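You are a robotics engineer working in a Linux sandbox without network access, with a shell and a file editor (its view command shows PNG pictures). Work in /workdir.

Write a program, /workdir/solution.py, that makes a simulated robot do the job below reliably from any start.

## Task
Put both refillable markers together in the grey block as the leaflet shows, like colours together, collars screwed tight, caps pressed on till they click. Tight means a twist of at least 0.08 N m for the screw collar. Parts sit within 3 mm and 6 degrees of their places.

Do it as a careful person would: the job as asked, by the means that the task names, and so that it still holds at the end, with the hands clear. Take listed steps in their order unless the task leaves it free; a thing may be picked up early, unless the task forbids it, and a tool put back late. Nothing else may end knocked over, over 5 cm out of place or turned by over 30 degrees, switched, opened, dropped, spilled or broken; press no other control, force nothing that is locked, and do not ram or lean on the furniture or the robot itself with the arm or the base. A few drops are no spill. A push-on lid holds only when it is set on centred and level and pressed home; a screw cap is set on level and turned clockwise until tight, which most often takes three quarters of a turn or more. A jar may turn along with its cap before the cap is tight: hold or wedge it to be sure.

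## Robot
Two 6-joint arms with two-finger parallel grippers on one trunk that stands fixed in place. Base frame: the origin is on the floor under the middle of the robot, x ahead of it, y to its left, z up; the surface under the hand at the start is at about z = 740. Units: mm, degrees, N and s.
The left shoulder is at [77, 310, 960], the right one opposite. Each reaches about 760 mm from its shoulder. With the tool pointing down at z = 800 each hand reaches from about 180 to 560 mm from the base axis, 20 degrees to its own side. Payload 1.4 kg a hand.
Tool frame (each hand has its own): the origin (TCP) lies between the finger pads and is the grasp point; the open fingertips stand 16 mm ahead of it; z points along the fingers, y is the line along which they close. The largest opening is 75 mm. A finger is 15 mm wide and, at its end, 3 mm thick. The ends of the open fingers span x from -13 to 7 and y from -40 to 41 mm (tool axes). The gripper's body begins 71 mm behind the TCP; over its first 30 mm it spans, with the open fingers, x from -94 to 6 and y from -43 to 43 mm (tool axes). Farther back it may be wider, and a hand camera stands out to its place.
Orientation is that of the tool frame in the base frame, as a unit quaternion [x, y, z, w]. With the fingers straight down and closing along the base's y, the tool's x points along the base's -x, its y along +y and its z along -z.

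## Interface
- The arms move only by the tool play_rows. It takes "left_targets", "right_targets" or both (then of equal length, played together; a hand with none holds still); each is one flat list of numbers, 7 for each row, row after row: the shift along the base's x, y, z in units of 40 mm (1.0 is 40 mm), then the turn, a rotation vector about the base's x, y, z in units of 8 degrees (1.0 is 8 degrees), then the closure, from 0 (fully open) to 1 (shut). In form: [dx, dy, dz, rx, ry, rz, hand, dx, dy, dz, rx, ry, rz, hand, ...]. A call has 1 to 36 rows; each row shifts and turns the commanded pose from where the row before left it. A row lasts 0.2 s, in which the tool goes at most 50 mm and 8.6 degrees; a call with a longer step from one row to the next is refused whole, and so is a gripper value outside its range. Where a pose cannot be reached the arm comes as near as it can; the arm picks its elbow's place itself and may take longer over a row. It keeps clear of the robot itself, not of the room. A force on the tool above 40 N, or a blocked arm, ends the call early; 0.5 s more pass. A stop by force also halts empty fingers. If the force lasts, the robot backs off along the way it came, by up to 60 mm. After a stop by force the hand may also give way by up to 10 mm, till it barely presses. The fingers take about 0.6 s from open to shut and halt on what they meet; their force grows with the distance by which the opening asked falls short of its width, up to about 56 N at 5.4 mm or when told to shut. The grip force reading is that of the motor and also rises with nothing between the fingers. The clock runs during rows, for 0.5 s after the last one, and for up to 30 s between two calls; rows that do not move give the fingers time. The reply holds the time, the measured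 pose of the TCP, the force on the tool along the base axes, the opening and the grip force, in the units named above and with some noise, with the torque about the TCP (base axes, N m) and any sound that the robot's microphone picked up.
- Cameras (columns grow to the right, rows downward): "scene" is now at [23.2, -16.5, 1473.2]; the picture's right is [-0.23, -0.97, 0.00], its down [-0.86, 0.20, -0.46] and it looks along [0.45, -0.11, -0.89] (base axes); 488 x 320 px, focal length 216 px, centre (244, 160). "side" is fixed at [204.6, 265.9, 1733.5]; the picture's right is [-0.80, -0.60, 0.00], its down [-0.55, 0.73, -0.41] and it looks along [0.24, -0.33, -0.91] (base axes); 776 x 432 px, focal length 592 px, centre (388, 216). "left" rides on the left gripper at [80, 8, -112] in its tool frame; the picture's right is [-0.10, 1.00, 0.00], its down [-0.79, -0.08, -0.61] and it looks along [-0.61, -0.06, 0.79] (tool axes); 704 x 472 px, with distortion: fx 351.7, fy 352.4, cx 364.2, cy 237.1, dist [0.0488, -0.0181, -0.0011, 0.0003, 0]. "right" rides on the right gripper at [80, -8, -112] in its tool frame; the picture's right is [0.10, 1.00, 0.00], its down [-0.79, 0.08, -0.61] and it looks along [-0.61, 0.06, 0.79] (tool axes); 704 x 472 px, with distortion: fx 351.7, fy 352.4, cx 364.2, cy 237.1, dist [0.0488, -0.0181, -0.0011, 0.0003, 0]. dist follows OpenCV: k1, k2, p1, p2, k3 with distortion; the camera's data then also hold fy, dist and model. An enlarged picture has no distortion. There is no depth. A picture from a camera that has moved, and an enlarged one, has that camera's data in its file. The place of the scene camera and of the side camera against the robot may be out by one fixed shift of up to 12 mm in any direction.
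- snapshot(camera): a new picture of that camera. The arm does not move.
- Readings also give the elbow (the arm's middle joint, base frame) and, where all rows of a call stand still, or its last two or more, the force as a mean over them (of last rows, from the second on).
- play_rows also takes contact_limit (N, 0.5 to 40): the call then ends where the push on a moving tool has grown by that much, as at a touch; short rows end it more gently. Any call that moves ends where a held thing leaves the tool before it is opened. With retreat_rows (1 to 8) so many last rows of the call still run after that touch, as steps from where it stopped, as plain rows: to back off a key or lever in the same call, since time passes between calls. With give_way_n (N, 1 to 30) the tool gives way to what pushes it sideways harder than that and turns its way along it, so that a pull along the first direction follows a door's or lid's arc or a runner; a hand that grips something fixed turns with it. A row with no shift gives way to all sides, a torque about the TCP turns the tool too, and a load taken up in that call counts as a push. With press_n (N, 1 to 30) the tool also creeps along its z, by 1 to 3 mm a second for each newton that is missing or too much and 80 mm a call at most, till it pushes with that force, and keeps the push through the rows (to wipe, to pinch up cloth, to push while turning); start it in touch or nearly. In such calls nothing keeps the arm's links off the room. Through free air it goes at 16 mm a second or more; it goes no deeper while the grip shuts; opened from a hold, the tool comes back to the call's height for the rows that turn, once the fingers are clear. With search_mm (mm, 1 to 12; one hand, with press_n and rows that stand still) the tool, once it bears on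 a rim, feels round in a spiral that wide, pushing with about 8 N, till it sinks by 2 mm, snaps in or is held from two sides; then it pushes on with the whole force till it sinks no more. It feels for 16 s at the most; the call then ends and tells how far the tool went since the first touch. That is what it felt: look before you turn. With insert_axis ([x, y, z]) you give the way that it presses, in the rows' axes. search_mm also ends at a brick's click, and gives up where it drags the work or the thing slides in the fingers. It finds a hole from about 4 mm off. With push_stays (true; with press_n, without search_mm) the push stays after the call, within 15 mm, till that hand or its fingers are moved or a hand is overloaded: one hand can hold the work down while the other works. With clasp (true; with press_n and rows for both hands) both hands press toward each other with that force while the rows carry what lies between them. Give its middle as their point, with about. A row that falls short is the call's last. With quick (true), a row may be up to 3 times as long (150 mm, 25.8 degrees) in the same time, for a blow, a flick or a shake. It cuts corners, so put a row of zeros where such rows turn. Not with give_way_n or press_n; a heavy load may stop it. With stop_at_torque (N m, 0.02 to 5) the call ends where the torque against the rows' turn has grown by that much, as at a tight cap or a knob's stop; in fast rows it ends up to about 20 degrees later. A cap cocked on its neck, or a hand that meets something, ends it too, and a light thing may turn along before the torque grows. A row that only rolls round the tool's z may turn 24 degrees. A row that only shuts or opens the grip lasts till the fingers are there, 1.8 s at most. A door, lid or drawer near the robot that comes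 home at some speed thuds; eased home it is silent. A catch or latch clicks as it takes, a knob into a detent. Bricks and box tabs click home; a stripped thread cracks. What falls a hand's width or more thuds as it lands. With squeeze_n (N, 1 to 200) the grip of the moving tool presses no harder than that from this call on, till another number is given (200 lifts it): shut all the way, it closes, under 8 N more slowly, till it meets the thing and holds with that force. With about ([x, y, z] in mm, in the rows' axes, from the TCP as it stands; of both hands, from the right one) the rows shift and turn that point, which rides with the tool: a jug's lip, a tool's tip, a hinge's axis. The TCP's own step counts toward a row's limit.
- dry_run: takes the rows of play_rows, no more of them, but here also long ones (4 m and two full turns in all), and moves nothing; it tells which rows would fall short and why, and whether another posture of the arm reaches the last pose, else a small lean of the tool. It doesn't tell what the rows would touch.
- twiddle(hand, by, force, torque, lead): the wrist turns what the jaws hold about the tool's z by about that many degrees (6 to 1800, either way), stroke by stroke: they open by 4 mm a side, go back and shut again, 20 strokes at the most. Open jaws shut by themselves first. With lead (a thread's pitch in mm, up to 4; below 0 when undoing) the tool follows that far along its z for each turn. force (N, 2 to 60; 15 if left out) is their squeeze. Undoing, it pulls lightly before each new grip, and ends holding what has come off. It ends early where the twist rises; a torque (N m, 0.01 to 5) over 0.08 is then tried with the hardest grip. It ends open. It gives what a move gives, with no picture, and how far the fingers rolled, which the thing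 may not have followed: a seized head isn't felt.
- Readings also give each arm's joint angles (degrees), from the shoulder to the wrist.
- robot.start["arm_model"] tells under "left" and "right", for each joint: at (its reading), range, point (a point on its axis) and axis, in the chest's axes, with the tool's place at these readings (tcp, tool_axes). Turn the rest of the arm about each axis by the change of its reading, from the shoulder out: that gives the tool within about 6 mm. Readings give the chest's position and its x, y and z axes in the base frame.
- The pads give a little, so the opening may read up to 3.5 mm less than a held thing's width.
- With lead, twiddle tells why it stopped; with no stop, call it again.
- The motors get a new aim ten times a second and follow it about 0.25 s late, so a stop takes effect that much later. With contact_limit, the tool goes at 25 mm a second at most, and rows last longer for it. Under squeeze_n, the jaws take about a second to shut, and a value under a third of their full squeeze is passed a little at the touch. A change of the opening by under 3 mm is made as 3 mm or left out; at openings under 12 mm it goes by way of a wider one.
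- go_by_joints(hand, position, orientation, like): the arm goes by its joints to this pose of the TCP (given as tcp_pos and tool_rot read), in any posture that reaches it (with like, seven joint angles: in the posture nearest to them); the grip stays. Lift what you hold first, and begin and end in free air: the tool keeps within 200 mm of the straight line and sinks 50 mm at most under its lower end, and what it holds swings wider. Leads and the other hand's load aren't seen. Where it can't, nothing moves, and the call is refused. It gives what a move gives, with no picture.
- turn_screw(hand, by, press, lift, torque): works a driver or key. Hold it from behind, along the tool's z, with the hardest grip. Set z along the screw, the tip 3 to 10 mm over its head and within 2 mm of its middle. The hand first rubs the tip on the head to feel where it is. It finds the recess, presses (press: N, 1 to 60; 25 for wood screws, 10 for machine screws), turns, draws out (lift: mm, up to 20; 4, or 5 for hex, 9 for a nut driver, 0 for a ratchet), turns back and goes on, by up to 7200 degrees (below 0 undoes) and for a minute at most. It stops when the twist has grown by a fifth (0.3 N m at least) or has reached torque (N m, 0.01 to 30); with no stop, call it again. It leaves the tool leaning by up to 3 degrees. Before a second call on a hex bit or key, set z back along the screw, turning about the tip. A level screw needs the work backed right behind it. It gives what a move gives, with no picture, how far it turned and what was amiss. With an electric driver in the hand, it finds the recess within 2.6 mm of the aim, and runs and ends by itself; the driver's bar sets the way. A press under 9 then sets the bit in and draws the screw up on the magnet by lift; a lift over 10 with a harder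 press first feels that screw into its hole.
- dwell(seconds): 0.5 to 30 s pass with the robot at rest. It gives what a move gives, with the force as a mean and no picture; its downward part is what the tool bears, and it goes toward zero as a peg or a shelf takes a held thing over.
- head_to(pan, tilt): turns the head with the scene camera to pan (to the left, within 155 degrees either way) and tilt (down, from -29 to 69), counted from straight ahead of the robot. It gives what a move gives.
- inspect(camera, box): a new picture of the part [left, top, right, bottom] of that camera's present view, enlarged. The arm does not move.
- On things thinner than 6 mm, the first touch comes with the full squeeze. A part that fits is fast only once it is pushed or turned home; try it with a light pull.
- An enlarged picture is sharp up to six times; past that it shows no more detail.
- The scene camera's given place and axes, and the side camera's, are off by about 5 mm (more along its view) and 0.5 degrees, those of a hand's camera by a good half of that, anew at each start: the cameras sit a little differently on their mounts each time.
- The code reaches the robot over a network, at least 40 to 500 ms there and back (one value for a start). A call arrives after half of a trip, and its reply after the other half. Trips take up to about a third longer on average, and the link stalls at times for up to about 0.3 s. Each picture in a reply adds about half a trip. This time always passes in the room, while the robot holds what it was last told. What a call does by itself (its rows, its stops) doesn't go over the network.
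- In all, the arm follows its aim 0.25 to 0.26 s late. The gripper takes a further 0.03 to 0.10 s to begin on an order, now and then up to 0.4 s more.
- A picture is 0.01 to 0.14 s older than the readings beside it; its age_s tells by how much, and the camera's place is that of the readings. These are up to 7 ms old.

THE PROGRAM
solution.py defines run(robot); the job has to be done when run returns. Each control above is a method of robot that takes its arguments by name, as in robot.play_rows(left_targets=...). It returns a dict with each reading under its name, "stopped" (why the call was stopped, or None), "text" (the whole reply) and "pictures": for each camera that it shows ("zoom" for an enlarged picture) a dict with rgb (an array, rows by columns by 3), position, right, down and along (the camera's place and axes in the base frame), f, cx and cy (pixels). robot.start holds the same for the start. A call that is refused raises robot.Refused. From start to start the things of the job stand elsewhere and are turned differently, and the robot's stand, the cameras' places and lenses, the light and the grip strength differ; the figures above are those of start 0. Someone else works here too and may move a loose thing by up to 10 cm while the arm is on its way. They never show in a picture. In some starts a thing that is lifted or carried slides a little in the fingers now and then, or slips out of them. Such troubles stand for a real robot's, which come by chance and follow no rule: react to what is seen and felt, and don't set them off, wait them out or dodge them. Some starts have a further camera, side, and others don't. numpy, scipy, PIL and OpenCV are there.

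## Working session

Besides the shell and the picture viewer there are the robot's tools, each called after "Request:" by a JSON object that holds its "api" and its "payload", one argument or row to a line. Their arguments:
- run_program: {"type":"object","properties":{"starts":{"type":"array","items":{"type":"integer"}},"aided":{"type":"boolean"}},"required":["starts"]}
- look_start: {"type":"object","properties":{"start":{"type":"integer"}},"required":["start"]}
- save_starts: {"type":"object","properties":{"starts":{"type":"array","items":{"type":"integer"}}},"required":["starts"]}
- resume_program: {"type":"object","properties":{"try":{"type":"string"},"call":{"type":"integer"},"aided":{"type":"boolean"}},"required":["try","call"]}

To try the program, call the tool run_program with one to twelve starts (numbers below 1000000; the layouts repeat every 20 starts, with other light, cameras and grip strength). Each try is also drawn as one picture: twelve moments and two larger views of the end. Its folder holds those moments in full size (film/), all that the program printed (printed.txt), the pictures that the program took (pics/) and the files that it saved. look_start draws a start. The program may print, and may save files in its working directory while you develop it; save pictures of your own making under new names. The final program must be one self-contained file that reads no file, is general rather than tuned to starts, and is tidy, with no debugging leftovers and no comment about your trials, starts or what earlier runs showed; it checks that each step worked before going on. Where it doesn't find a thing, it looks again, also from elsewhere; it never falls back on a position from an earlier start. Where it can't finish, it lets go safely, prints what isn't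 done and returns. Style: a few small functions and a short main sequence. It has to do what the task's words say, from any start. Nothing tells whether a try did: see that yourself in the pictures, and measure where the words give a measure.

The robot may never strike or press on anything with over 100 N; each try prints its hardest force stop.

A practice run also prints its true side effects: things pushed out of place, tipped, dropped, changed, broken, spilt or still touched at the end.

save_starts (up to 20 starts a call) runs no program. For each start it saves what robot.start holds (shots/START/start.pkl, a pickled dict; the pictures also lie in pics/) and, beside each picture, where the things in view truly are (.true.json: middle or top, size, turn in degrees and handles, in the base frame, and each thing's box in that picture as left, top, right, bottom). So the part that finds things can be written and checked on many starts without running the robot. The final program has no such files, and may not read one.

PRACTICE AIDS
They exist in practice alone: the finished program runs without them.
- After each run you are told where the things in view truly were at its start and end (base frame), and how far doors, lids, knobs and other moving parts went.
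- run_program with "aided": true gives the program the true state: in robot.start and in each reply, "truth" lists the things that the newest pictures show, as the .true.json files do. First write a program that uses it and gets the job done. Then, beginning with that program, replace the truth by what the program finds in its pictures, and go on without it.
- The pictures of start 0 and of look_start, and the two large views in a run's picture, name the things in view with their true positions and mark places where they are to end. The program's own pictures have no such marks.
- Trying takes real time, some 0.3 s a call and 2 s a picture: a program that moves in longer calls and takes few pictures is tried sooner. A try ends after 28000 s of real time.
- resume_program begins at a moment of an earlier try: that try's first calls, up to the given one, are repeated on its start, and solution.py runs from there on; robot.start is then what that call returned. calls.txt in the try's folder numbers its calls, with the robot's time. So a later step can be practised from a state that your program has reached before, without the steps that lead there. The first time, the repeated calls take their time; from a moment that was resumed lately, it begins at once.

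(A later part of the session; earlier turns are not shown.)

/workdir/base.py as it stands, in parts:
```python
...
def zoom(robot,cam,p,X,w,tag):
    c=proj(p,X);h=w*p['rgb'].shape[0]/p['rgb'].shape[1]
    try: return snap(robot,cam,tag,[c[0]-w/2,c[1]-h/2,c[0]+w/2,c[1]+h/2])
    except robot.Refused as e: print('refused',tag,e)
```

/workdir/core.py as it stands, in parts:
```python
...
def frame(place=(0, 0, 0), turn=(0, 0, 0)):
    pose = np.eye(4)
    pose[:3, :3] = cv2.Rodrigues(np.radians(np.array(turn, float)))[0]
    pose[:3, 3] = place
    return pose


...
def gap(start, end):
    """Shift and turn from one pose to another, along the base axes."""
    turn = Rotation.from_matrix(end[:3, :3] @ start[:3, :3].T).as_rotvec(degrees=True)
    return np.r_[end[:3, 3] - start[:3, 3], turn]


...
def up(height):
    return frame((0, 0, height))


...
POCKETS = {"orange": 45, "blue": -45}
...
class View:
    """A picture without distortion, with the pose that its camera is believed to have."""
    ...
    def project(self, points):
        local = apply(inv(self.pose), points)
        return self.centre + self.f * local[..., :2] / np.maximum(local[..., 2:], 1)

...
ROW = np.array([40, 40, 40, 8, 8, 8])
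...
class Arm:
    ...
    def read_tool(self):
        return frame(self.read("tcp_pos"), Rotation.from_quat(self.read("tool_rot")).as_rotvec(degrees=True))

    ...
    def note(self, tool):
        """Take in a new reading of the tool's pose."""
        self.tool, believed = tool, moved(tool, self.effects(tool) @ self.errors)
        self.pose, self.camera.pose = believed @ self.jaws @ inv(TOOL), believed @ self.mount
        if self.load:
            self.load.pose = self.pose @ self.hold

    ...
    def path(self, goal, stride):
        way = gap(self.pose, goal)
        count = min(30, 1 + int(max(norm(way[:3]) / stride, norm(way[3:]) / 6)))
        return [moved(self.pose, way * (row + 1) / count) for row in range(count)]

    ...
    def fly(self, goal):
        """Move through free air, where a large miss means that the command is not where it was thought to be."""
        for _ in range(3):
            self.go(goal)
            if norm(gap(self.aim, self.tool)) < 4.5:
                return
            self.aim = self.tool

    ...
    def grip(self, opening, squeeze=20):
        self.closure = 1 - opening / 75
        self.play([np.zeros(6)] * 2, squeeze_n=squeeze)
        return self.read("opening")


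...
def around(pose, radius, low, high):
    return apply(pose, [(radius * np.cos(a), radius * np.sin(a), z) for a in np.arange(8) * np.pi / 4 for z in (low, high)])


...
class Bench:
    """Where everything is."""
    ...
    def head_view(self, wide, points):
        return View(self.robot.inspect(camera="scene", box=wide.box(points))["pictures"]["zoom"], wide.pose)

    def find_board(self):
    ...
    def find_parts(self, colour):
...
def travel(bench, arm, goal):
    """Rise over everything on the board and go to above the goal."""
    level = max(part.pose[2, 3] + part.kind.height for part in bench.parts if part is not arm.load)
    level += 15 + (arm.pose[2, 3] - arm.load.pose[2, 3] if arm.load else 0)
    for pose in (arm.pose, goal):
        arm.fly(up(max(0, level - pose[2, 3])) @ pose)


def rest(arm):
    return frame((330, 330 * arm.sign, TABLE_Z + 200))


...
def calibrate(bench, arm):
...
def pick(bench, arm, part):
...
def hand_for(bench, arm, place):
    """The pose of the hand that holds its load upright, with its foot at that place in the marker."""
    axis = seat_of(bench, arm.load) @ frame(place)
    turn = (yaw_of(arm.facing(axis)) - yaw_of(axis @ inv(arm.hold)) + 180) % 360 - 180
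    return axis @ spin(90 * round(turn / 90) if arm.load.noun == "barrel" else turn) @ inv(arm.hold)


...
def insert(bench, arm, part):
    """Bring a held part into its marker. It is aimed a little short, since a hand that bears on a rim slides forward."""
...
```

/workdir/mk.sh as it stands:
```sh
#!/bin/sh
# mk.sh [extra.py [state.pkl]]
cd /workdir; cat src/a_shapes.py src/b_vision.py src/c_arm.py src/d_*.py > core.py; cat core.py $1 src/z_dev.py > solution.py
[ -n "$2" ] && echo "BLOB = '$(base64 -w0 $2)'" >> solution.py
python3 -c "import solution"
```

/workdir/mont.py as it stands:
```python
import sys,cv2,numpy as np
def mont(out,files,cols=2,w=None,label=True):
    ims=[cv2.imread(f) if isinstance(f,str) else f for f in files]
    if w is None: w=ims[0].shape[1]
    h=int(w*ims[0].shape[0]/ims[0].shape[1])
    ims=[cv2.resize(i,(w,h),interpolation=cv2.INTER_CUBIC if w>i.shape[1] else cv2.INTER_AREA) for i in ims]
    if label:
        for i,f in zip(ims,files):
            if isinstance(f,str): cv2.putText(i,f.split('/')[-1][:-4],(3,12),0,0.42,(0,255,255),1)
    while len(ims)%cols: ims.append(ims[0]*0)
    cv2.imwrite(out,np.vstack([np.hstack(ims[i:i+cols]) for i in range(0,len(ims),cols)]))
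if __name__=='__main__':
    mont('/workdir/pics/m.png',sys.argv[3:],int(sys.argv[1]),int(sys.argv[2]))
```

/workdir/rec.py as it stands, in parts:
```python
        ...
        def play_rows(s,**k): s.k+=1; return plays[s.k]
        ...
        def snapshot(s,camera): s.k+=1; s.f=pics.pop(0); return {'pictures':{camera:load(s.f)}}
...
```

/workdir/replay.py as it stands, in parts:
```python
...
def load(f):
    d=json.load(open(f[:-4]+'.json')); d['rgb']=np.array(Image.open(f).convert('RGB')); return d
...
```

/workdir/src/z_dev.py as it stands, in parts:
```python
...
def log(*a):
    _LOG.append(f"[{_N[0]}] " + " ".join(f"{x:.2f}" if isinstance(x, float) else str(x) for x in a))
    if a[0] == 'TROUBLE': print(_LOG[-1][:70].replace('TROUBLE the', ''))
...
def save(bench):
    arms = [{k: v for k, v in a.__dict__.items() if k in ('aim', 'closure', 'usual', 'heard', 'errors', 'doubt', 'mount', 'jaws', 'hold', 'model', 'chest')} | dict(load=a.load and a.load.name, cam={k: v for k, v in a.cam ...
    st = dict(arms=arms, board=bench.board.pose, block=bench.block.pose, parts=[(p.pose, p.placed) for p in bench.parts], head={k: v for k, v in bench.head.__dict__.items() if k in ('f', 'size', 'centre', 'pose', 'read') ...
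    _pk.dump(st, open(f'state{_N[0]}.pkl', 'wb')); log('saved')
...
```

Request:
{"api": "run_program", "payload": {
  "starts": [116,121,124],
  "aided": true
}}

```text
start 116: the program ran to its end; ended at 217 s after 153 calls; force stops 0; side effects: none; picture: runs/026_start116/film.png
truly, at the start (base frame, mm): marker barrel middle [610.0, 135.0, 792.0], turned -90.0 degrees; mixing ball middle [470.0, 230.0, 760.0], turned -90.0 degrees; paint valve middle [470.0, 130.0, 765.0], turned -90.0 degrees; foam ring middle [535.0, 205.0, 755.0], turned -90.0 degrees; felt nib middle [470.0, 180.0, 767.0], turned -90.0 degrees; marker barrel middle [610.0, -135.0, 792.0], turned -90.0 degrees; mixing ball middle [470.0, -230.0, 760.0], turned -90.0 degrees; paint valve middle [470.0, -130.0, 765.0], turned -90.0 degrees; foam ring middle [535.0, -205.0, 755.0], turned -90.0 degrees; felt nib middle [470.0, -180.0, 767.0], turned -90.0 degrees; screw collar middle [537.0, 135.0, 771.0], turned -90.0 degrees; marker cap middle [610.0, 210.0, 782.0], turned -90.0 degrees; screw collar middle [537.0, -135.0, 771.0], turned -90.0 degrees; marker cap middle [610.0, -210.0, 782.0], turned -90.0 degrees
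truly, at the end (base frame, mm): marker barrel middle [610.0, 135.0, 792.0], turned -90.0 degrees; mixing ball middle [470.0, 230.0, 760.0], turned -90.0 degrees; paint valve middle [470.0, 130.0, 765.0], turned -90.0 degrees; foam ring middle [535.0, 205.0, 755.0], turned -90.0 degrees; felt nib middle [470.0, 180.0, 767.0], turned -92.0 degrees; marker barrel middle [610.0, -135.0, 792.0], turned -90.0 degrees; mixing ball middle [470.0, -230.0, 760.0], turned -90.0 degrees; paint valve middle [470.0, -130.0, 765.0], turned -90.0 degrees; foam ring middle [535.0, -205.0, 755.0], turned -90.0 degrees; felt nib middle [470.0, -180.0, 767.0], turned -89.0 degrees; screw collar middle [537.0, 135.0, 771.0], turned -90.0 degrees; marker cap middle [610.0, 210.0, 782.0], turned -90.0 degrees; screw collar middle [537.0, -135.0, 771.0], turned -90.0 degrees; marker cap middle [610.0, -210.0, 782.0], turned -90.0 degrees; filling block middle [540.0, 0.0, 762.0], turned -90.0 degrees; marker ware board middle [540.0, 0.0, 749.0], turned -90.0 degrees
l 9.6 20 10.0/6>10.0/5 8.8/19!>10.0/5 8.8/18>10.0/4 9.6/6>9.6/5
l 9.0 20 8.0/54!>8.0/54 9.6/8>9.6/8 10.0/5>10.0/4 9.6/8>9.6/8
l 9.6 5 10.4/22>10.4/4 8.8/18!>10.4/4 9.6/7>9.6/6 9.6/6>9.6/5
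l 0 10 9.6/9>9.6/9 8.4/26>8.4/26 8.4/24>8.4/24 8.8/23>8.8/22
r 9.6 20 9.2/18!>9.2/21 9.6/13!>10.0/7 10.0/7>10.0/7 9.2/17!>10.8/15
r 9.0 20 10.0/8>10.0/8 8.4/54!>8.4/54 10.0/6>10.0/7 10.0/8>10.0/8
r 9.6 5 12.8/0!>10.4/6 9.2/19!>10.8/3 9.6/11!>10.4/6 9.2/19!>9.2/20
r 0 10 10.0/8>10.0/8 9.2/18>9.2/18 9.2/18>9.2/18 9.2/18>9.2/18

start 121: the program ran to its end; ended at 252 s after 157 calls; force stops 0; side effects: none; picture: runs/026_start121/film.png
truly, at the start (base frame, mm): marker barrel middle [610.0, 135.0, 792.0], turned -90.0 degrees; mixing ball middle [470.0, 230.0, 760.0], turned -90.0 degrees; paint valve middle [470.0, 130.0, 765.0], turned -90.0 degrees; foam ring middle [535.0, 205.0, 755.0], turned -90.0 degrees; felt nib middle [470.0, 180.0, 767.0], turned -90.0 degrees; marker barrel middle [610.0, -135.0, 792.0], turned -90.0 degrees; mixing ball middle [470.0, -230.0, 760.0], turned -90.0 degrees; paint valve middle [470.0, -130.0, 765.0], turned -90.0 degrees; foam ring middle [535.0, -205.0, 755.0], turned -90.0 degrees; felt nib middle [470.0, -180.0, 767.0], turned -90.0 degrees; screw collar middle [537.0, 135.0, 771.0], turned -90.0 degrees; marker cap middle [610.0, 210.0, 782.0], turned -90.0 degrees; screw collar middle [537.0, -135.0, 771.0], turned -90.0 degrees; marker cap middle [610.0, -210.0, 782.0], turned -90.0 degrees
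truly, at the end (base frame, mm): marker barrel middle [610.0, 135.0, 792.0], turned -90.0 degrees; mixing ball middle [470.0, 230.0, 760.0], turned -90.0 degrees; paint valve middle [470.0, 130.0, 765.0], turned -90.0 degrees; foam ring middle [535.0, 205.0, 755.0], turned -90.0 degrees; felt nib middle [471.0, 180.0, 767.0], turned -93.0 degrees; marker barrel middle [610.0, -135.0, 792.0], turned -90.0 degrees; mixing ball middle [470.0, -230.0, 760.0], turned -90.0 degrees; paint valve middle [470.0, -130.0, 765.0], turned -90.0 degrees; foam ring middle [535.0, -205.0, 755.0], turned -90.0 degrees; felt nib middle [471.0, -180.0, 767.0], turned -92.0 degrees; screw collar middle [537.0, 135.0, 771.0], turned -90.0 degrees; marker cap middle [610.0, 210.0, 782.0], turned -90.0 degrees; screw collar middle [537.0, -135.0, 771.0], turned -90.0 degrees; marker cap middle [610.0, -210.0, 782.0], turned -90.0 degrees; filling block middle [540.0, 0.0, 762.0], turned -90.0 degrees; marker ware board middle [540.0, 0.0, 749.0], turned -90.0 degrees
l 9.6 20 8.9/21!>10.1/4 8.9/20!>10.1/28 8.9/22!>9.6/29 8.9/22!>10.1/4
l 9.0 20 8.9/20!>9.6/28 8.9/23!>8.6/27 8.6/24!>8.6/27 8.6/24!>8.6/26
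l 9.6 5 10.1/5>10.1/4 8.9/21>10.1/4 9.6/7>9.6/7 8.9/22>10.1/4
l 0 10 9.6/9>9.6/8 9.1/13>9.1/13 8.9/20>8.9/20 9.4/10>9.4/10
r 9.6 20 9.4/22!>9.4/21 9.4/20!>10.1/8 10.1/9>10.1/9 10.1/9>10.1/10
r 9.0 20 9.4/18>9.4/18 9.4/20>9.4/20 9.6/17>9.6/17 9.4/18>9.4/18
r 9.6 5 9.4/21!>10.1/8 9.8/10>9.8/11 9.8/12!>10.1/7 10.8/4>10.8/4
r 0 10 9.6/12>9.6/12 9.6/12>9.6/12 9.1/25>9.1/26 10.1/10>10.1/9

start 124: the program ran to its end; ended at 288 s after 159 calls; force stops 0; side effects: none; picture: runs/026_start124/film.png
truly, at the start (base frame, mm): marker barrel middle [610.0, 135.0, 792.0], turned -90.0 degrees; mixing ball middle [470.0, 230.0, 760.0], turned -90.0 degrees; paint valve middle [470.0, 130.0, 765.0], turned -90.0 degrees; foam ring middle [535.0, 205.0, 755.0], turned -90.0 degrees; felt nib middle [470.0, 180.0, 767.0], turned -90.0 degrees; marker barrel middle [610.0, -135.0, 792.0], turned -90.0 degrees; mixing ball middle [470.0, -230.0, 760.0], turned -90.0 degrees; paint valve middle [470.0, -130.0, 765.0], turned -90.0 degrees; foam ring middle [535.0, -205.0, 755.0], turned -90.0 degrees; felt nib middle [470.0, -180.0, 767.0], turned -90.0 degrees; screw collar middle [537.0, 135.0, 771.0], turned -90.0 degrees; marker cap middle [610.0, 210.0, 782.0], turned -90.0 degrees; screw collar middle [537.0, -135.0, 771.0], turned -90.0 degrees; marker cap middle [610.0, -210.0, 782.0], turned -90.0 degrees; filling block middle [540.0, 0.0, 762.0], turned -90.0 degrees; marker ware board middle [540.0, 0.0, 749.0], turned -90.0 degrees
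truly, at the end (base frame, mm): marker barrel middle [610.0, 135.0, 792.0], turned -90.0 degrees; mixing ball middle [470.0, 230.0, 760.0], turned -90.0 degrees; paint valve middle [470.0, 130.0, 765.0], turned -90.0 degrees; foam ring middle [535.0, 205.0, 755.0], turned -90.0 degrees; felt nib middle [470.0, 180.0, 767.0], turned -88.0 degrees; marker barrel middle [610.0, -135.0, 792.0], turned -90.0 degrees; mixing ball middle [470.0, -230.0, 760.0], turned -90.0 degrees; paint valve middle [470.0, -130.0, 765.0], turned -90.0 degrees; foam ring middle [535.0, -205.0, 755.0], turned -90.0 degrees; felt nib middle [470.0, -180.0, 767.0], turned -93.0 degrees; screw collar middle [537.0, 135.0, 771.0], turned -90.0 degrees; marker cap middle [610.0, 210.0, 782.0], turned -90.0 degrees; screw collar middle [537.0, -135.0, 771.0], turned -90.0 degrees; marker cap middle [610.0, -210.0, 782.0], turned -90.0 degrees; filling block middle [540.0, 0.0, 762.0], turned -90.0 degrees; marker ware board middle [540.0, 0.0, 749.0], turned -90.0 degrees
l 9.6 20 8.9/17!>8.9/21! 10.0/5>10.0/4 8.9/18!>10.4/4 9.6/6>9.6/6
l 9.0 20 8.9/20!>10.0/6 8.1/54!>8.1/53 9.6/8>9.6/8 8.1/54!>8.1/54
l 9.6 5 9.6/7>9.6/8 10.4/24>10.4/4 8.9/17!>10.4/5 9.6/7!>9.6/7
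l 0 10 8.9/22>8.9/22 9.2/11>9.2/10 8.9/18>9.2/13 8.9/17>8.9/18
r 9.6 20 10.0/6>10.0/6 9.2/18!>9.2/22 10.4/6>10.4/6 9.6/11!>10.4/6
r 9.0 20 8.5/55!>8.5/54 9.2/16>9.2/15 9.2/17>9.2/18 8.5/55!>8.5/55
r 9.6 5 9.2/19!>9.2/21! 9.6/8>9.6/8 10.4/4>10.4/4 10.0/7>10.0/6
r 0 10 9.2/18>9.2/19 10.0/7>10.0/8 9.2/18>9.2/18 9.6/12>9.6/12
```

```bash
cd /workdir && cat replay.py | head -30; ls runs/025_start126/pics | head -20; python3 - <<'EOF'
import glob,cv2,json,numpy as np,sys
sys.path.insert(0,'.')
from core import *
from replay import load
from mont import mont
ims=[]
seen=set()
for d in sorted(glob.glob('runs/02[0-5]*'))[::-1]:
    n=d.split('start')[-1]
    if n in seen: continue
    seen.add(n)
    fs=sorted(glob.glob(d+'/pics/00*zoom.png'))
    for f,y in zip(fs[1:3],(230,-230)):
        v=View(load(f)); p=v.project(np.array([470,y,760.])).astype(int)
        im=cv2.getRectSubPix(v.rgb[...,::-1].copy(),(48,48),tuple(map(float,p))); im=cv2.resize(im,(120,120),interpolation=cv2.INTER_CUBIC); cv2.putText(im,n,(2,12),0,.4,(0,0,255),1); ims.append(im)
print(v.f, len(ims))
mont('pics/m.png',ims,10,120)
EOF
```

```text
"""replay.py RUN... : re-runs a try's own solution.py on its recorded replies and stores a snapshot of the state at each picture"""
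import sys,glob,pickle,json,os,re,numpy as np,types
from PIL import Image
def load(f):
    d=json.load(open(f[:-4]+'.json')); d['rgb']=np.array(Image.open(f).convert('RGB')); return d
def replay(d):
    src=open(d+'/solution.py').read(); m=types.ModuleType('m'); exec(src,m.__dict__); m.DRAW=False; m.save=lambda b:None
    n=int(d.split('start')[-1]); R=pickle.load(open(d+'/rows.pkl','rb'))
    plays={r[0]:r[3] for r in R if r[1]!='truth'}; truths={r[0]:r[3] for r in R if r[1]=='truth'}
    pics=[f for f in sorted(glob.glob(d+'/pics/*.png'),key=lambda f:int(os.path.basename(f).split('_')[0])) if '/000_' not in f]
    snaps=[]; B=[]
    init=m.Bench.__init__
    def i2(s,r): B.append(s); init(s,r)
    m.Bench.__init__=i2
    class Fake:
        start=pickle.load(open(f'shots/{n}/start.pkl','rb')); Refused=RuntimeError; k=0
        def play_rows(s,**k): s.k+=1; return plays[s.k]
        def head_to(s,**k): s.k+=1; return {}
        def snapshot(s,camera): s.k+=1; return {'pictures':{camera:load(pics.pop(0))}}
        def inspect(s,camera,box): s.k+=1; s.f=pics.pop(0); return {'pictures':{'zoom':load(s.f)}}
    F=Fake(); look=m.Arm.look
    def l2(a,points=None):
        v=look(a,points); b=B[0]; fr=sys._getframe(1); p=fr.f_locals.get('part')
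        snaps.append(dict(n=F.k,file=F.f,side=a.side,by=fr.f_code.co_name,by2=fr.f_back.f_code.co_name,part=p and p.name,cam=v.pose,hand=a.pose,tool=a.tool,mount=a.mount,jaws=a.jaws,errors=a.errors.copy(),joints=a.read('joint angles'),opening=float(a.read('opening')),load=a.load and a.load.name,
            board=b.board.pose,parts={p.name:(p.pose,p.placed) for p in b.parts},truth=truths.get(F.k)))
        return v
    m.Arm.look=l2
    try: m._run(F)
    except Exception as e: print(d,'ended',F.k,repr(e))
    pickle.dump(snaps,open(d+'/snaps.pkl','wb'))
000_left.json
000_left.png
000_right.json
000_right.png
000_scene.json
000_scene.png
000_side.json
000_side.png
005_scene.json
005_scene.png
006_zoom.json
006_zoom.png
007_zoom.json
007_zoom.png
008_zoom.json
008_zoom.png
010_zoom.json
010_zoom.png
013_zoom.json
013_zoom.png
997.5 54
```

View /workdir/pics/m.png

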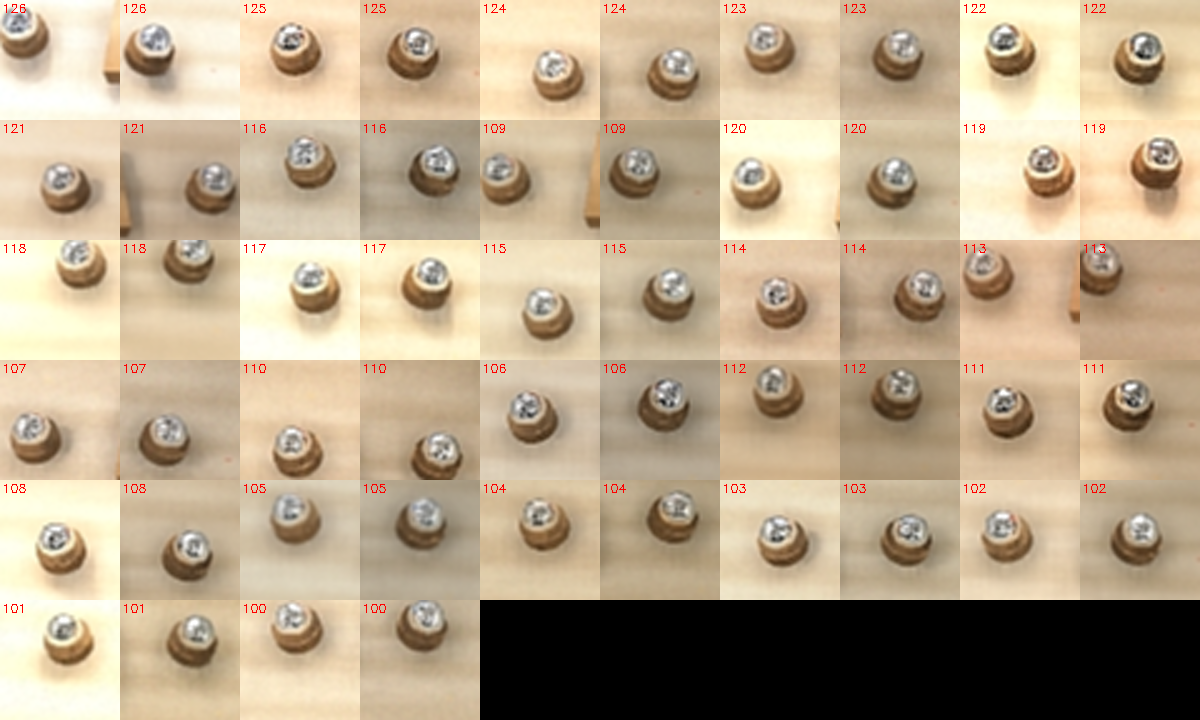

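```bash
cd /workdir && python3 - <<'EOF'
import glob,cv2,numpy as np,sys
from core import *
from replay import load
from mont import mont
ims=[];seen=set()
for d in sorted(glob.glob('runs/02[0-5]*'))[::-1]:
    n=int(d.split('start')[-1])
    if n%20 in seen: continue
    seen.add(n%20)
    f=sorted(glob.glob(d+'/pics/00[1-9]_scene.png'))[0]
    v=View(load(f)); im=v.rgb[...,::-1].copy()
    for p in v.project(np.array([(335,160,740),(335,-160,740),(345,60,740),(345,-60,740.)])): cv2.circle(im,tuple(map(int,p)),2,(0,0,255),-1)
    im=im[70:270,94:394].copy(); cv2.putText(im,str(n),(2,12),0,.4,(0,0,255),1); ims.append(im)
mont('pics/m.png',ims,5,300)
EOF
```

```text
(no output)
```

View /workdir/pics/m.png

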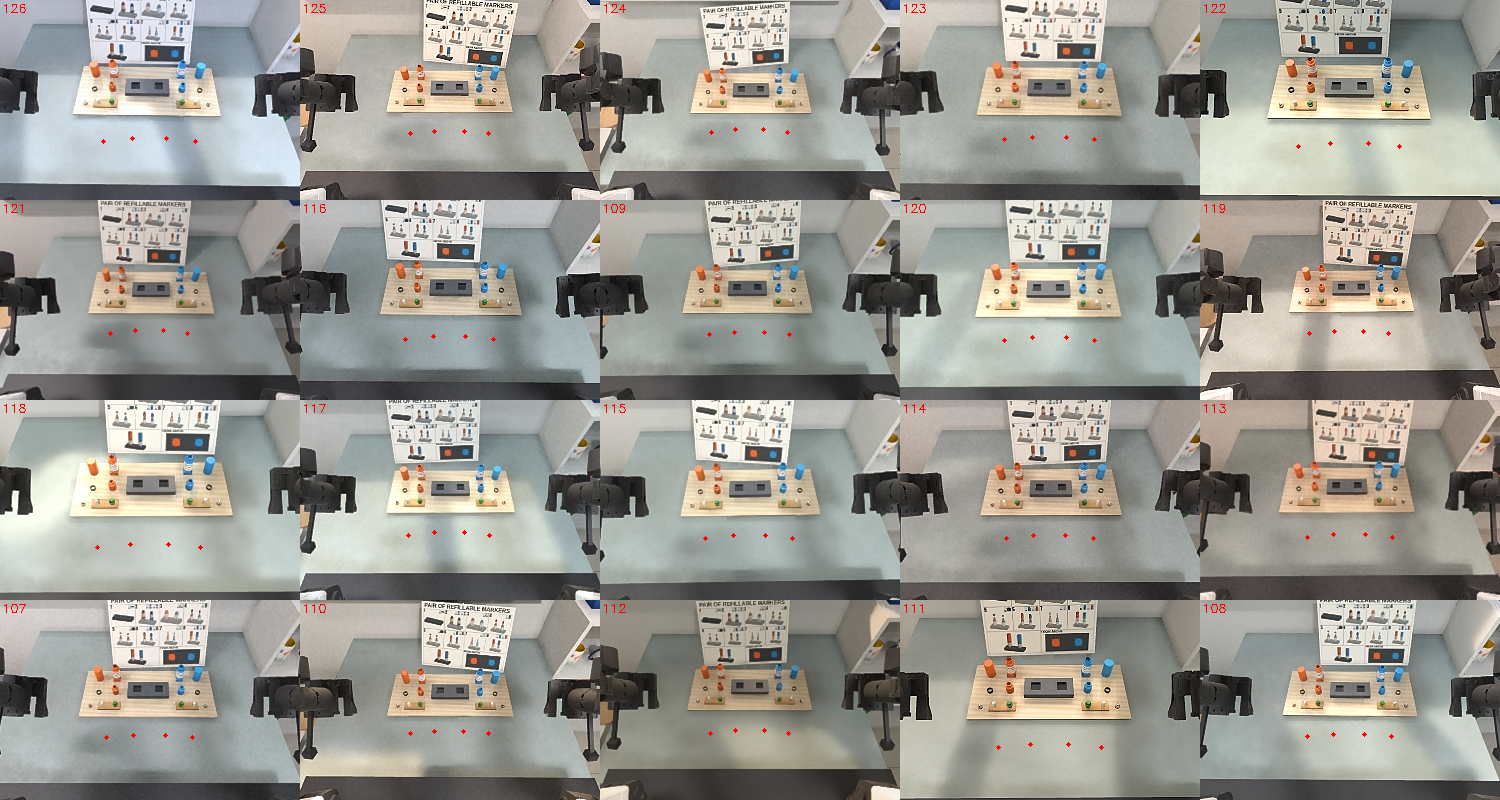

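```bash
cd /workdir && cat > src/x4.py <<'EOF'


def run(robot):
    bench = Bench(robot)
    rnd = np.random.default_rng(int(robot.start["pictures"]["scene"]["rgb"].sum()) % 9999)
    for arm in bench.arms:
        arm.fly(rest(arm))
    bench.find_board()
    for colour in POCKETS:
        bench.find_parts(colour)
    for arm in bench.arms:
        calibrate(bench, arm)
    save(bench)
    for part in bench.parts[2:] + bench.parts[:2]:
        arm = bench.arms[POCKETS[part.colour] < 0]
        try:
            pick(bench, arm, part)
        except Trouble as t:
            print(t); arm.load = None; arm.grip(50); travel(bench, arm, rest(arm)); continue
        goal = hand_for(bench, arm, (0, 0, max(84, part.kind.mouth) + 15))
        top = up(goal[2, 3] - arm.pose[2, 3]) @ arm.pose
        where = rnd.uniform(0, 1) < .35
        if not where: arm.fly(top)
        way = gap(arm.pose, top if where else goal); n = 1 + int(norm(way[:3]) / 25); k = rnd.integers(1, n)
        rows = [float(x) for i in range(min(n, k + 2)) for x in (*way / n / ROW, arm.closure if i < k else 1 - (part.kind.width + 6) / 75)]
        arm.reply = robot.play_rows(**{f"{arm.side}_targets": rows}); arm.load = None; arm.note(arm.read_tool()); arm.aim = arm.tool
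        at = arm.pose[:3, 3].round(); part.pose = frame((0, 0, 700))
        arm.grip(40); arm.fly(up(930 - arm.pose[2, 3]) @ arm.pose); arm.fly(rest(arm))
        for y in (170, -170): bench.head_view(bench.head, around(bench.board.pose @ frame((0, y, 0)), 140, 0, 80))
        robot.snapshot(camera="scene")
        log("DROP", part.name, "lift" if where else "transit", at)
EOF
./mk.sh src/x4.py
```

```text
(no output)
```

Request:
{"api": "run_program", "payload": {
  "starts": [115,118,121,125],
  "aided": true
}}

```text
start 115: the program ran to its end; ended at 406 s after 307 calls; force stops 0; side effects: none; picture: runs/027_start115/film.png
truly, at the start (base frame, mm): marker barrel middle [610.0, 135.0, 792.0], turned -90.0 degrees; mixing ball middle [470.0, 230.0, 760.0], turned -90.0 degrees; paint valve middle [470.0, 130.0, 765.0], turned -90.0 degrees; foam ring middle [535.0, 205.0, 755.0], turned -90.0 degrees; felt nib middle [470.0, 180.0, 767.0], turned -90.0 degrees; marker barrel middle [610.0, -135.0, 792.0], turned -90.0 degrees; mixing ball middle [470.0, -230.0, 760.0], turned -90.0 degrees; paint valve middle [470.0, -130.0, 765.0], turned -90.0 degrees; foam ring middle [535.0, -205.0, 755.0], turned -90.0 degrees; felt nib middle [470.0, -180.0, 767.0], turned -90.0 degrees; screw collar middle [537.0, 135.0, 771.0], turned -90.0 degrees; marker cap middle [610.0, 210.0, 782.0], turned -90.0 degrees; screw collar middle [537.0, -135.0, 771.0], turned -90.0 degrees; marker cap middle [610.0, -210.0, 782.0], turned -90.0 degrees; filling block middle [540.0, 0.0, 762.0], turned -90.0 degrees; marker ware board middle [540.0, 0.0, 749.0], turned -90.0 degrees
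truly, at the end (base frame, mm): marker barrel middle [539.0, 147.0, 766.0], turned 51.0 degrees; mixing ball middle [527.0, 91.0, 756.0], turned 144.0 degrees; paint valve middle [540.0, -44.0, 769.0], turned 142.0 degrees; foam ring middle [535.0, 204.0, 755.0], turned -93.0 degrees; felt nib middle [510.0, 111.0, 767.0], turned -97.0 degrees; marker barrel middle [650.0, -117.0, 766.0], turned -71.0 degrees; mixing ball middle [531.0, -219.0, 756.0], turned 40.0 degrees; paint valve middle [470.0, -130.0, 765.0], turned -89.0 degrees; foam ring middle [542.0, -204.0, 755.0], turned -84.0 degrees; felt nib middle [510.0, -102.0, 755.0], turned 0.0 degrees; screw collar middle [536.0, 39.0, 783.0], turned -114.0 degrees; marker cap middle [610.0, 210.0, 782.0], turned -90.0 degrees; screw collar middle [540.0, -79.0, 795.0], turned -84.0 degrees; marker cap middle [572.0, -128.0, 782.0], turned -80.0 degrees; filling block middle [540.0, 0.0, 762.0], turned -90.0 degrees; marker ware board middle [540.0, 0.0, 749.0], turned -90.0 degrees

start 118: the program ran to its end; ended at 398 s after 312 calls; force stops 0; side effects: none; picture: runs/027_start118/film.png
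truly, at the start (base frame, mm): marker barrel middle [610.0, 135.0, 792.0], turned -90.0 degrees; mixing ball middle [470.0, 230.0, 760.0], turned -90.0 degrees; paint valve middle [470.0, 130.0, 765.0], turned -90.0 degrees; foam ring middle [535.0, 205.0, 755.0], turned -90.0 degrees; felt nib middle [470.0, 180.0, 767.0], turned -90.0 degrees; marker barrel middle [610.0, -135.0, 792.0], turned -90.0 degrees; mixing ball middle [470.0, -230.0, 760.0], turned -90.0 degrees; paint valve middle [470.0, -130.0, 765.0], turned -90.0 degrees; foam ring middle [535.0, -205.0, 755.0], turned -90.0 degrees; felt nib middle [470.0, -180.0, 767.0], turned -90.0 degrees; screw collar middle [537.0, 135.0, 771.0], turned -90.0 degrees; marker cap middle [610.0, 210.0, 782.0], turned -90.0 degrees; screw collar middle [537.0, -135.0, 771.0], turned -90.0 degrees; marker cap middle [610.0, -210.0, 782.0], turned -90.0 degrees
truly, at the end (base frame, mm): marker barrel middle [588.0, 108.0, 792.0], turned -91.0 degrees; mixing ball middle [556.0, 158.0, 756.0], turned -132.0 degrees; paint valve middle [470.0, 130.0, 765.0], turned -90.0 degrees; foam ring middle [539.0, 180.0, 755.0], turned -94.0 degrees; felt nib middle [496.0, 129.0, 767.0], turned -95.0 degrees; marker barrel middle [587.0, -134.0, 792.0], turned -86.0 degrees; mixing ball middle [520.0, -103.0, 756.0], turned 36.0 degrees; paint valve middle [516.0, -72.0, 789.0], turned -87.0 degrees; foam ring middle [585.0, -182.0, 755.0], turned -90.0 degrees; felt nib middle [470.0, -180.0, 767.0], turned -90.0 degrees; screw collar middle [541.0, 127.0, 764.0], turned -180.0 degrees; marker cap middle [610.0, 209.0, 782.0], turned -90.0 degrees; screw collar middle [510.0, -174.0, 764.0], turned 16.0 degrees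; marker cap middle [610.0, -208.0, 782.0], turned -90.0 degrees; filling block middle [540.0, 0.0, 762.0], turned -90.0 degrees; marker ware board middle [540.0, 0.0, 749.0], turned -90.0 degrees
the blue ring is not where it was
the blue nib was not caught properly

start 121: the program ran to its end; ended at 429 s after 291 calls; force stops 0; side effects: none; picture: runs/027_start121/film.png
truly, at the start (base frame, mm): marker barrel middle [610.0, 135.0, 792.0], turned -90.0 degrees; mixing ball middle [470.0, 230.0, 760.0], turned -90.0 degrees; paint valve middle [470.0, 130.0, 765.0], turned -90.0 degrees; foam ring middle [535.0, 205.0, 755.0], turned -90.0 degrees; felt nib middle [470.0, 180.0, 767.0], turned -90.0 degrees; marker barrel middle [610.0, -135.0, 792.0], turned -90.0 degrees; mixing ball middle [470.0, -230.0, 760.0], turned -90.0 degrees; paint valve middle [470.0, -130.0, 765.0], turned -90.0 degrees; foam ring middle [535.0, -205.0, 755.0], turned -90.0 degrees; felt nib middle [470.0, -180.0, 767.0], turned -90.0 degrees; screw collar middle [537.0, 135.0, 771.0], turned -90.0 degrees; marker cap middle [610.0, 210.0, 782.0], turned -90.0 degrees; screw collar middle [537.0, -135.0, 771.0], turned -90.0 degrees; marker cap middle [610.0, -210.0, 782.0], turned -90.0 degrees
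truly, at the end (base frame, mm): marker barrel middle [515.0, 118.0, 771.0], turned -87.0 degrees; mixing ball middle [493.0, 131.0, 756.0], turned 77.0 degrees; paint valve middle [489.0, 85.0, 760.0], turned -17.0 degrees; foam ring middle [534.0, 205.0, 755.0], turned -90.0 degrees; felt nib middle [453.0, 62.0, 755.0], turned -136.0 degrees; marker barrel middle [557.0, -66.0, 816.0], turned -90.0 degrees; mixing ball middle [662.0, -114.0, 746.0], turned 147.0 degrees; paint valve middle [470.0, -130.0, 765.0], turned -93.0 degrees; foam ring middle [536.0, -205.0, 755.0], turned -89.0 degrees; felt nib middle [470.0, -179.0, 767.0], turned -91.0 degrees; screw collar middle [542.0, 71.0, 795.0], turned -99.0 degrees; marker cap middle [616.0, 245.0, 782.0], turned -90.0 degrees; screw collar middle [543.0, -135.0, 764.0], turned 0.0 degrees; marker cap middle [609.0, -211.0, 782.0], turned -90.0 degrees; filling block middle [540.0, 0.0, 762.0], turned -90.0 degrees; marker ware board middle [540.0, 0.0, 749.0], turned -90.0 degrees
the right arm met something
the orange cap is not where it was

start 125: the program ran to its end; ended at 441 s after 299 calls; force stops 0; side effects: none; picture: runs/027_start125/film.png
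truly, at the start (base frame, mm): marker barrel middle [610.0, 135.0, 792.0], turned -90.0 degrees; mixing ball middle [470.0, 230.0, 760.0], turned -90.0 degrees; paint valve middle [470.0, 130.0, 765.0], turned -90.0 degrees; foam ring middle [535.0, 205.0, 755.0], turned -90.0 degrees; felt nib middle [470.0, 180.0, 767.0], turned -90.0 degrees; marker barrel middle [610.0, -135.0, 792.0], turned -90.0 degrees; mixing ball middle [470.0, -230.0, 760.0], turned -90.0 degrees; paint valve middle [470.0, -130.0, 765.0], turned -90.0 degrees; foam ring middle [535.0, -205.0, 755.0], turned -90.0 degrees; felt nib middle [470.0, -180.0, 767.0], turned -90.0 degrees; screw collar middle [537.0, 135.0, 771.0], turned -90.0 degrees; marker cap middle [610.0, 210.0, 782.0], turned -90.0 degrees; screw collar middle [537.0, -135.0, 771.0], turned -90.0 degrees; marker cap middle [610.0, -210.0, 782.0], turned -90.0 degrees; filling block middle [540.0, 0.0, 762.0], turned -90.0 degrees; marker ware board middle [540.0, 0.0, 749.0], turned -90.0 degrees
truly, at the end (base frame, mm): marker barrel middle [584.0, 126.0, 792.0], turned -128.0 degrees; mixing ball middle [470.0, 230.0, 760.0], turned -89.0 degrees; paint valve middle [470.0, 130.0, 765.0], turned -90.0 degrees; foam ring middle [539.0, 39.0, 764.0], turned 100.0 degrees; felt nib middle [485.0, 156.0, 775.0], turned -92.0 degrees; marker barrel middle [576.0, -139.0, 766.0], turned -164.0 degrees; mixing ball middle [481.0, -206.0, 756.0], turned -92.0 degrees; paint valve middle [470.0, -130.0, 765.0], turned -93.0 degrees; foam ring middle [513.0, -226.0, 755.0], turned -89.0 degrees; felt nib middle [470.0, -180.0, 767.0], turned -90.0 degrees; screw collar middle [60.0, -178.0, 59.0], turned 152.0 degrees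; marker cap middle [609.0, 210.0, 782.0], turned -90.0 degrees; screw collar middle [670.0, -36.0, 754.0], turned -19.0 degrees; marker cap middle [528.0, -195.0, 766.0], turned -74.0 degrees; filling block middle [540.0, 0.0, 762.0], turned -90.0 degrees; marker ware board middle [540.0, 0.0, 749.0], turned -90.0 degrees
the blue nib was not caught properly
```

```bash
cd /workdir && python3 - <<'EOF'
import glob,os
from mont import mont
fs=[]
for d in sorted(glob.glob('runs/027*')):
    fs+=sorted(glob.glob(d+'/pics/*zoom.png'),key=lambda f:int(os.path.basename(f).split('_')[0]))[-2:]
mont('pics/m.png',fs,2,560)
EOF
grep -h "DROP" runs/027*/log.txt | awk '{printf "%s %s %s|", substr($3,1,1),$4,substr($5,1,1)}'; echo; grep -h " grip .* nib" runs/027*/log.txt | tr '\n' ' '
```

```text
o ball t|b ball t|o valve t|b valve l|o ring l|b ring l|o collar t|b collar t|o nib t|b nib t|o cap l|b cap t|o barrel t|b barrel t|o ball t|b ball t|o valve l|b valve t|o ring t|o collar t|b collar t|o nib t|o cap l|b cap l|o barrel t|b barrel t|o ball t|b ball t|o valve t|b valve l|o ring l|b ring l|o collar t|b collar t|o nib t|b cap l|o barrel t|b barrel t|o ball l|b ball t|o valve l|b valve l|o ring t|b ring l|o collar t|b collar t|o nib t|o cap l|b cap t|o barrel t|b barrel t|
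[204] grip orange nib 9.5 8.0 [226] grip blue nib 10.1 7.8 [209] grip orange nib 9.3 8.2 [230] grip blue nib 8.7 29.4 [202] grip orange nib 9.6 9.3 [226] grip blue nib 8.9 42.2 [205] grip orange nib 9.4 8.2 [225] grip blue nib 8.8 36.2 
```

View /workdir/pics/m.png

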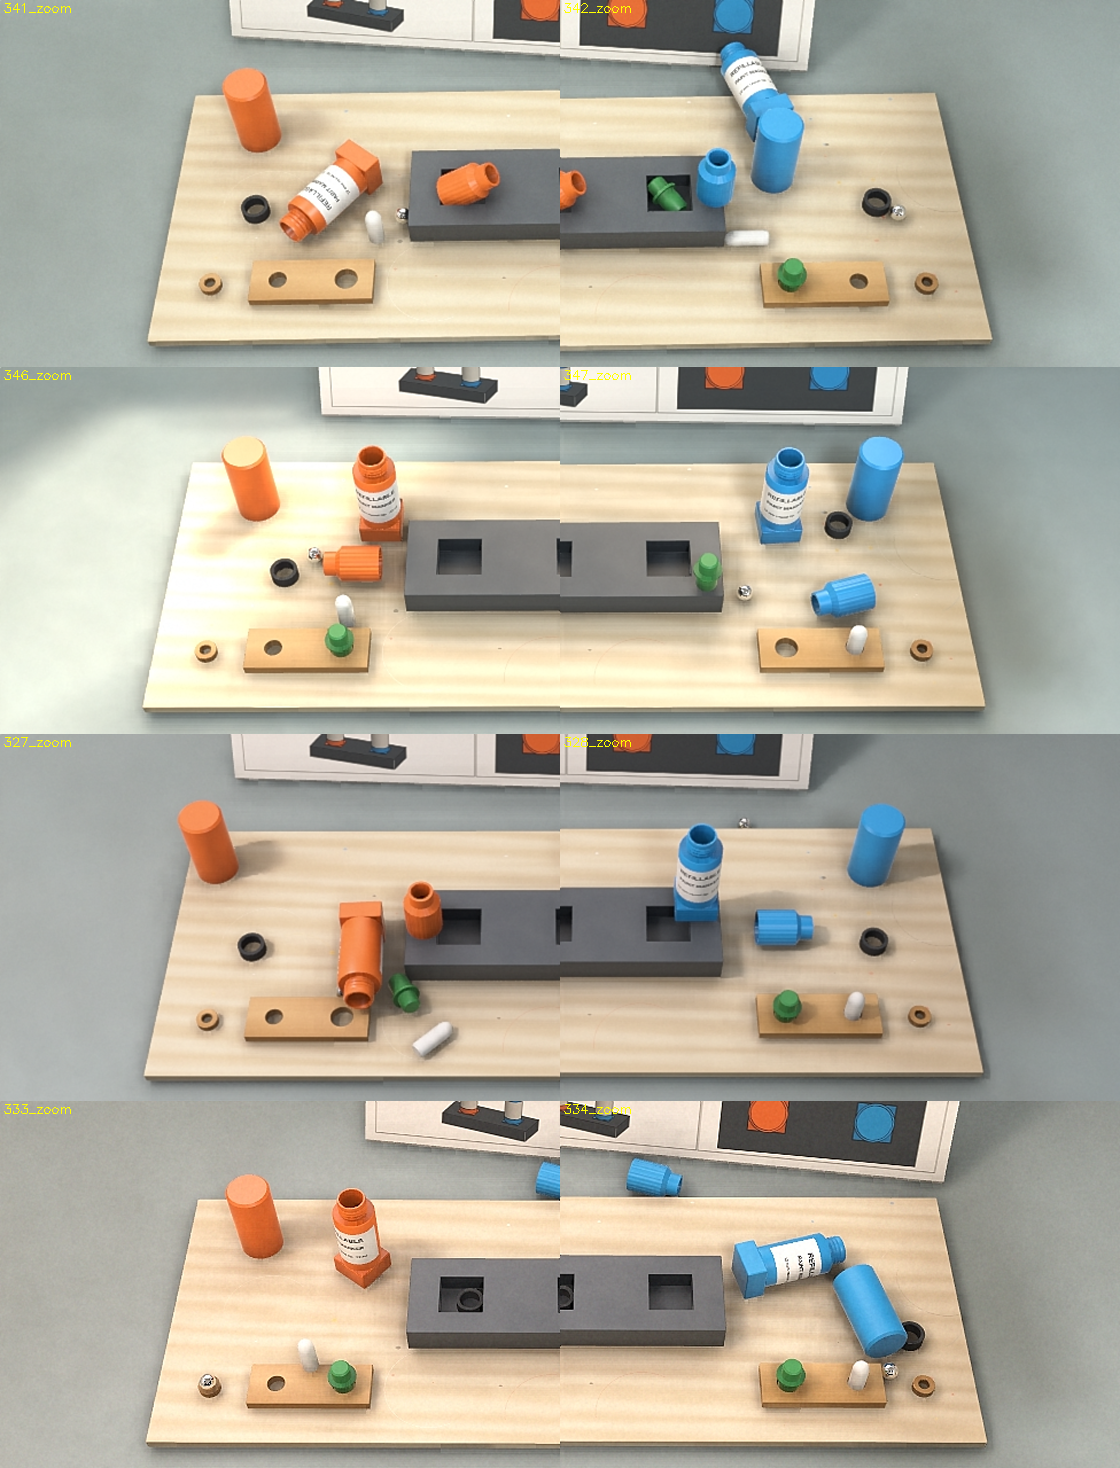

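```bash
cd /workdir && export OMP_NUM_THREADS=1 OPENBLAS_NUM_THREADS=1; (timeout 560 python3 rec.py 025_start109 025_start121 025_start124 &  timeout 560 python3 rec.py 025_start122 025_start123 025_start125; wait); ls runs/*/cases.pkl; grep -h "TROUBLE moved" runs/02[345]*/log.txt | cut -c1-80
```

```text
runs/025_start122 []
runs/025_start123 []
runs/025_start125 []
runs/025_start109 []
runs/025_start121 []
runs/025_start124 []
runs/023_start106/cases.pkl
runs/023_start109/cases.pkl
runs/023_start110/cases.pkl
runs/023_start113/cases.pkl
runs/025_start109/cases.pkl
runs/025_start121/cases.pkl
runs/025_start122/cases.pkl
runs/025_start123/cases.pkl
runs/025_start124/cases.pkl
runs/025_start125/cases.pkl
[48] TROUBLE moved orange barrel [ -0.38  -2.97 -97.45]
[649] TROUBLE moved orange cap [-41.76 -60.17   0.  ]
[642] TROUBLE moved orange cap [-75.02  10.35   0.  ]
[423] TROUBLE moved blue cap [19.33 84.04  0.  ]
[100] TROUBLE moved blue barrel [  -6.26    7.11 -105.68]
[297] TROUBLE moved blue ring [-10.34  27.06   0.  ]
[407] TROUBLE moved blue cap [-60.85 -17.96  -1.18]
```

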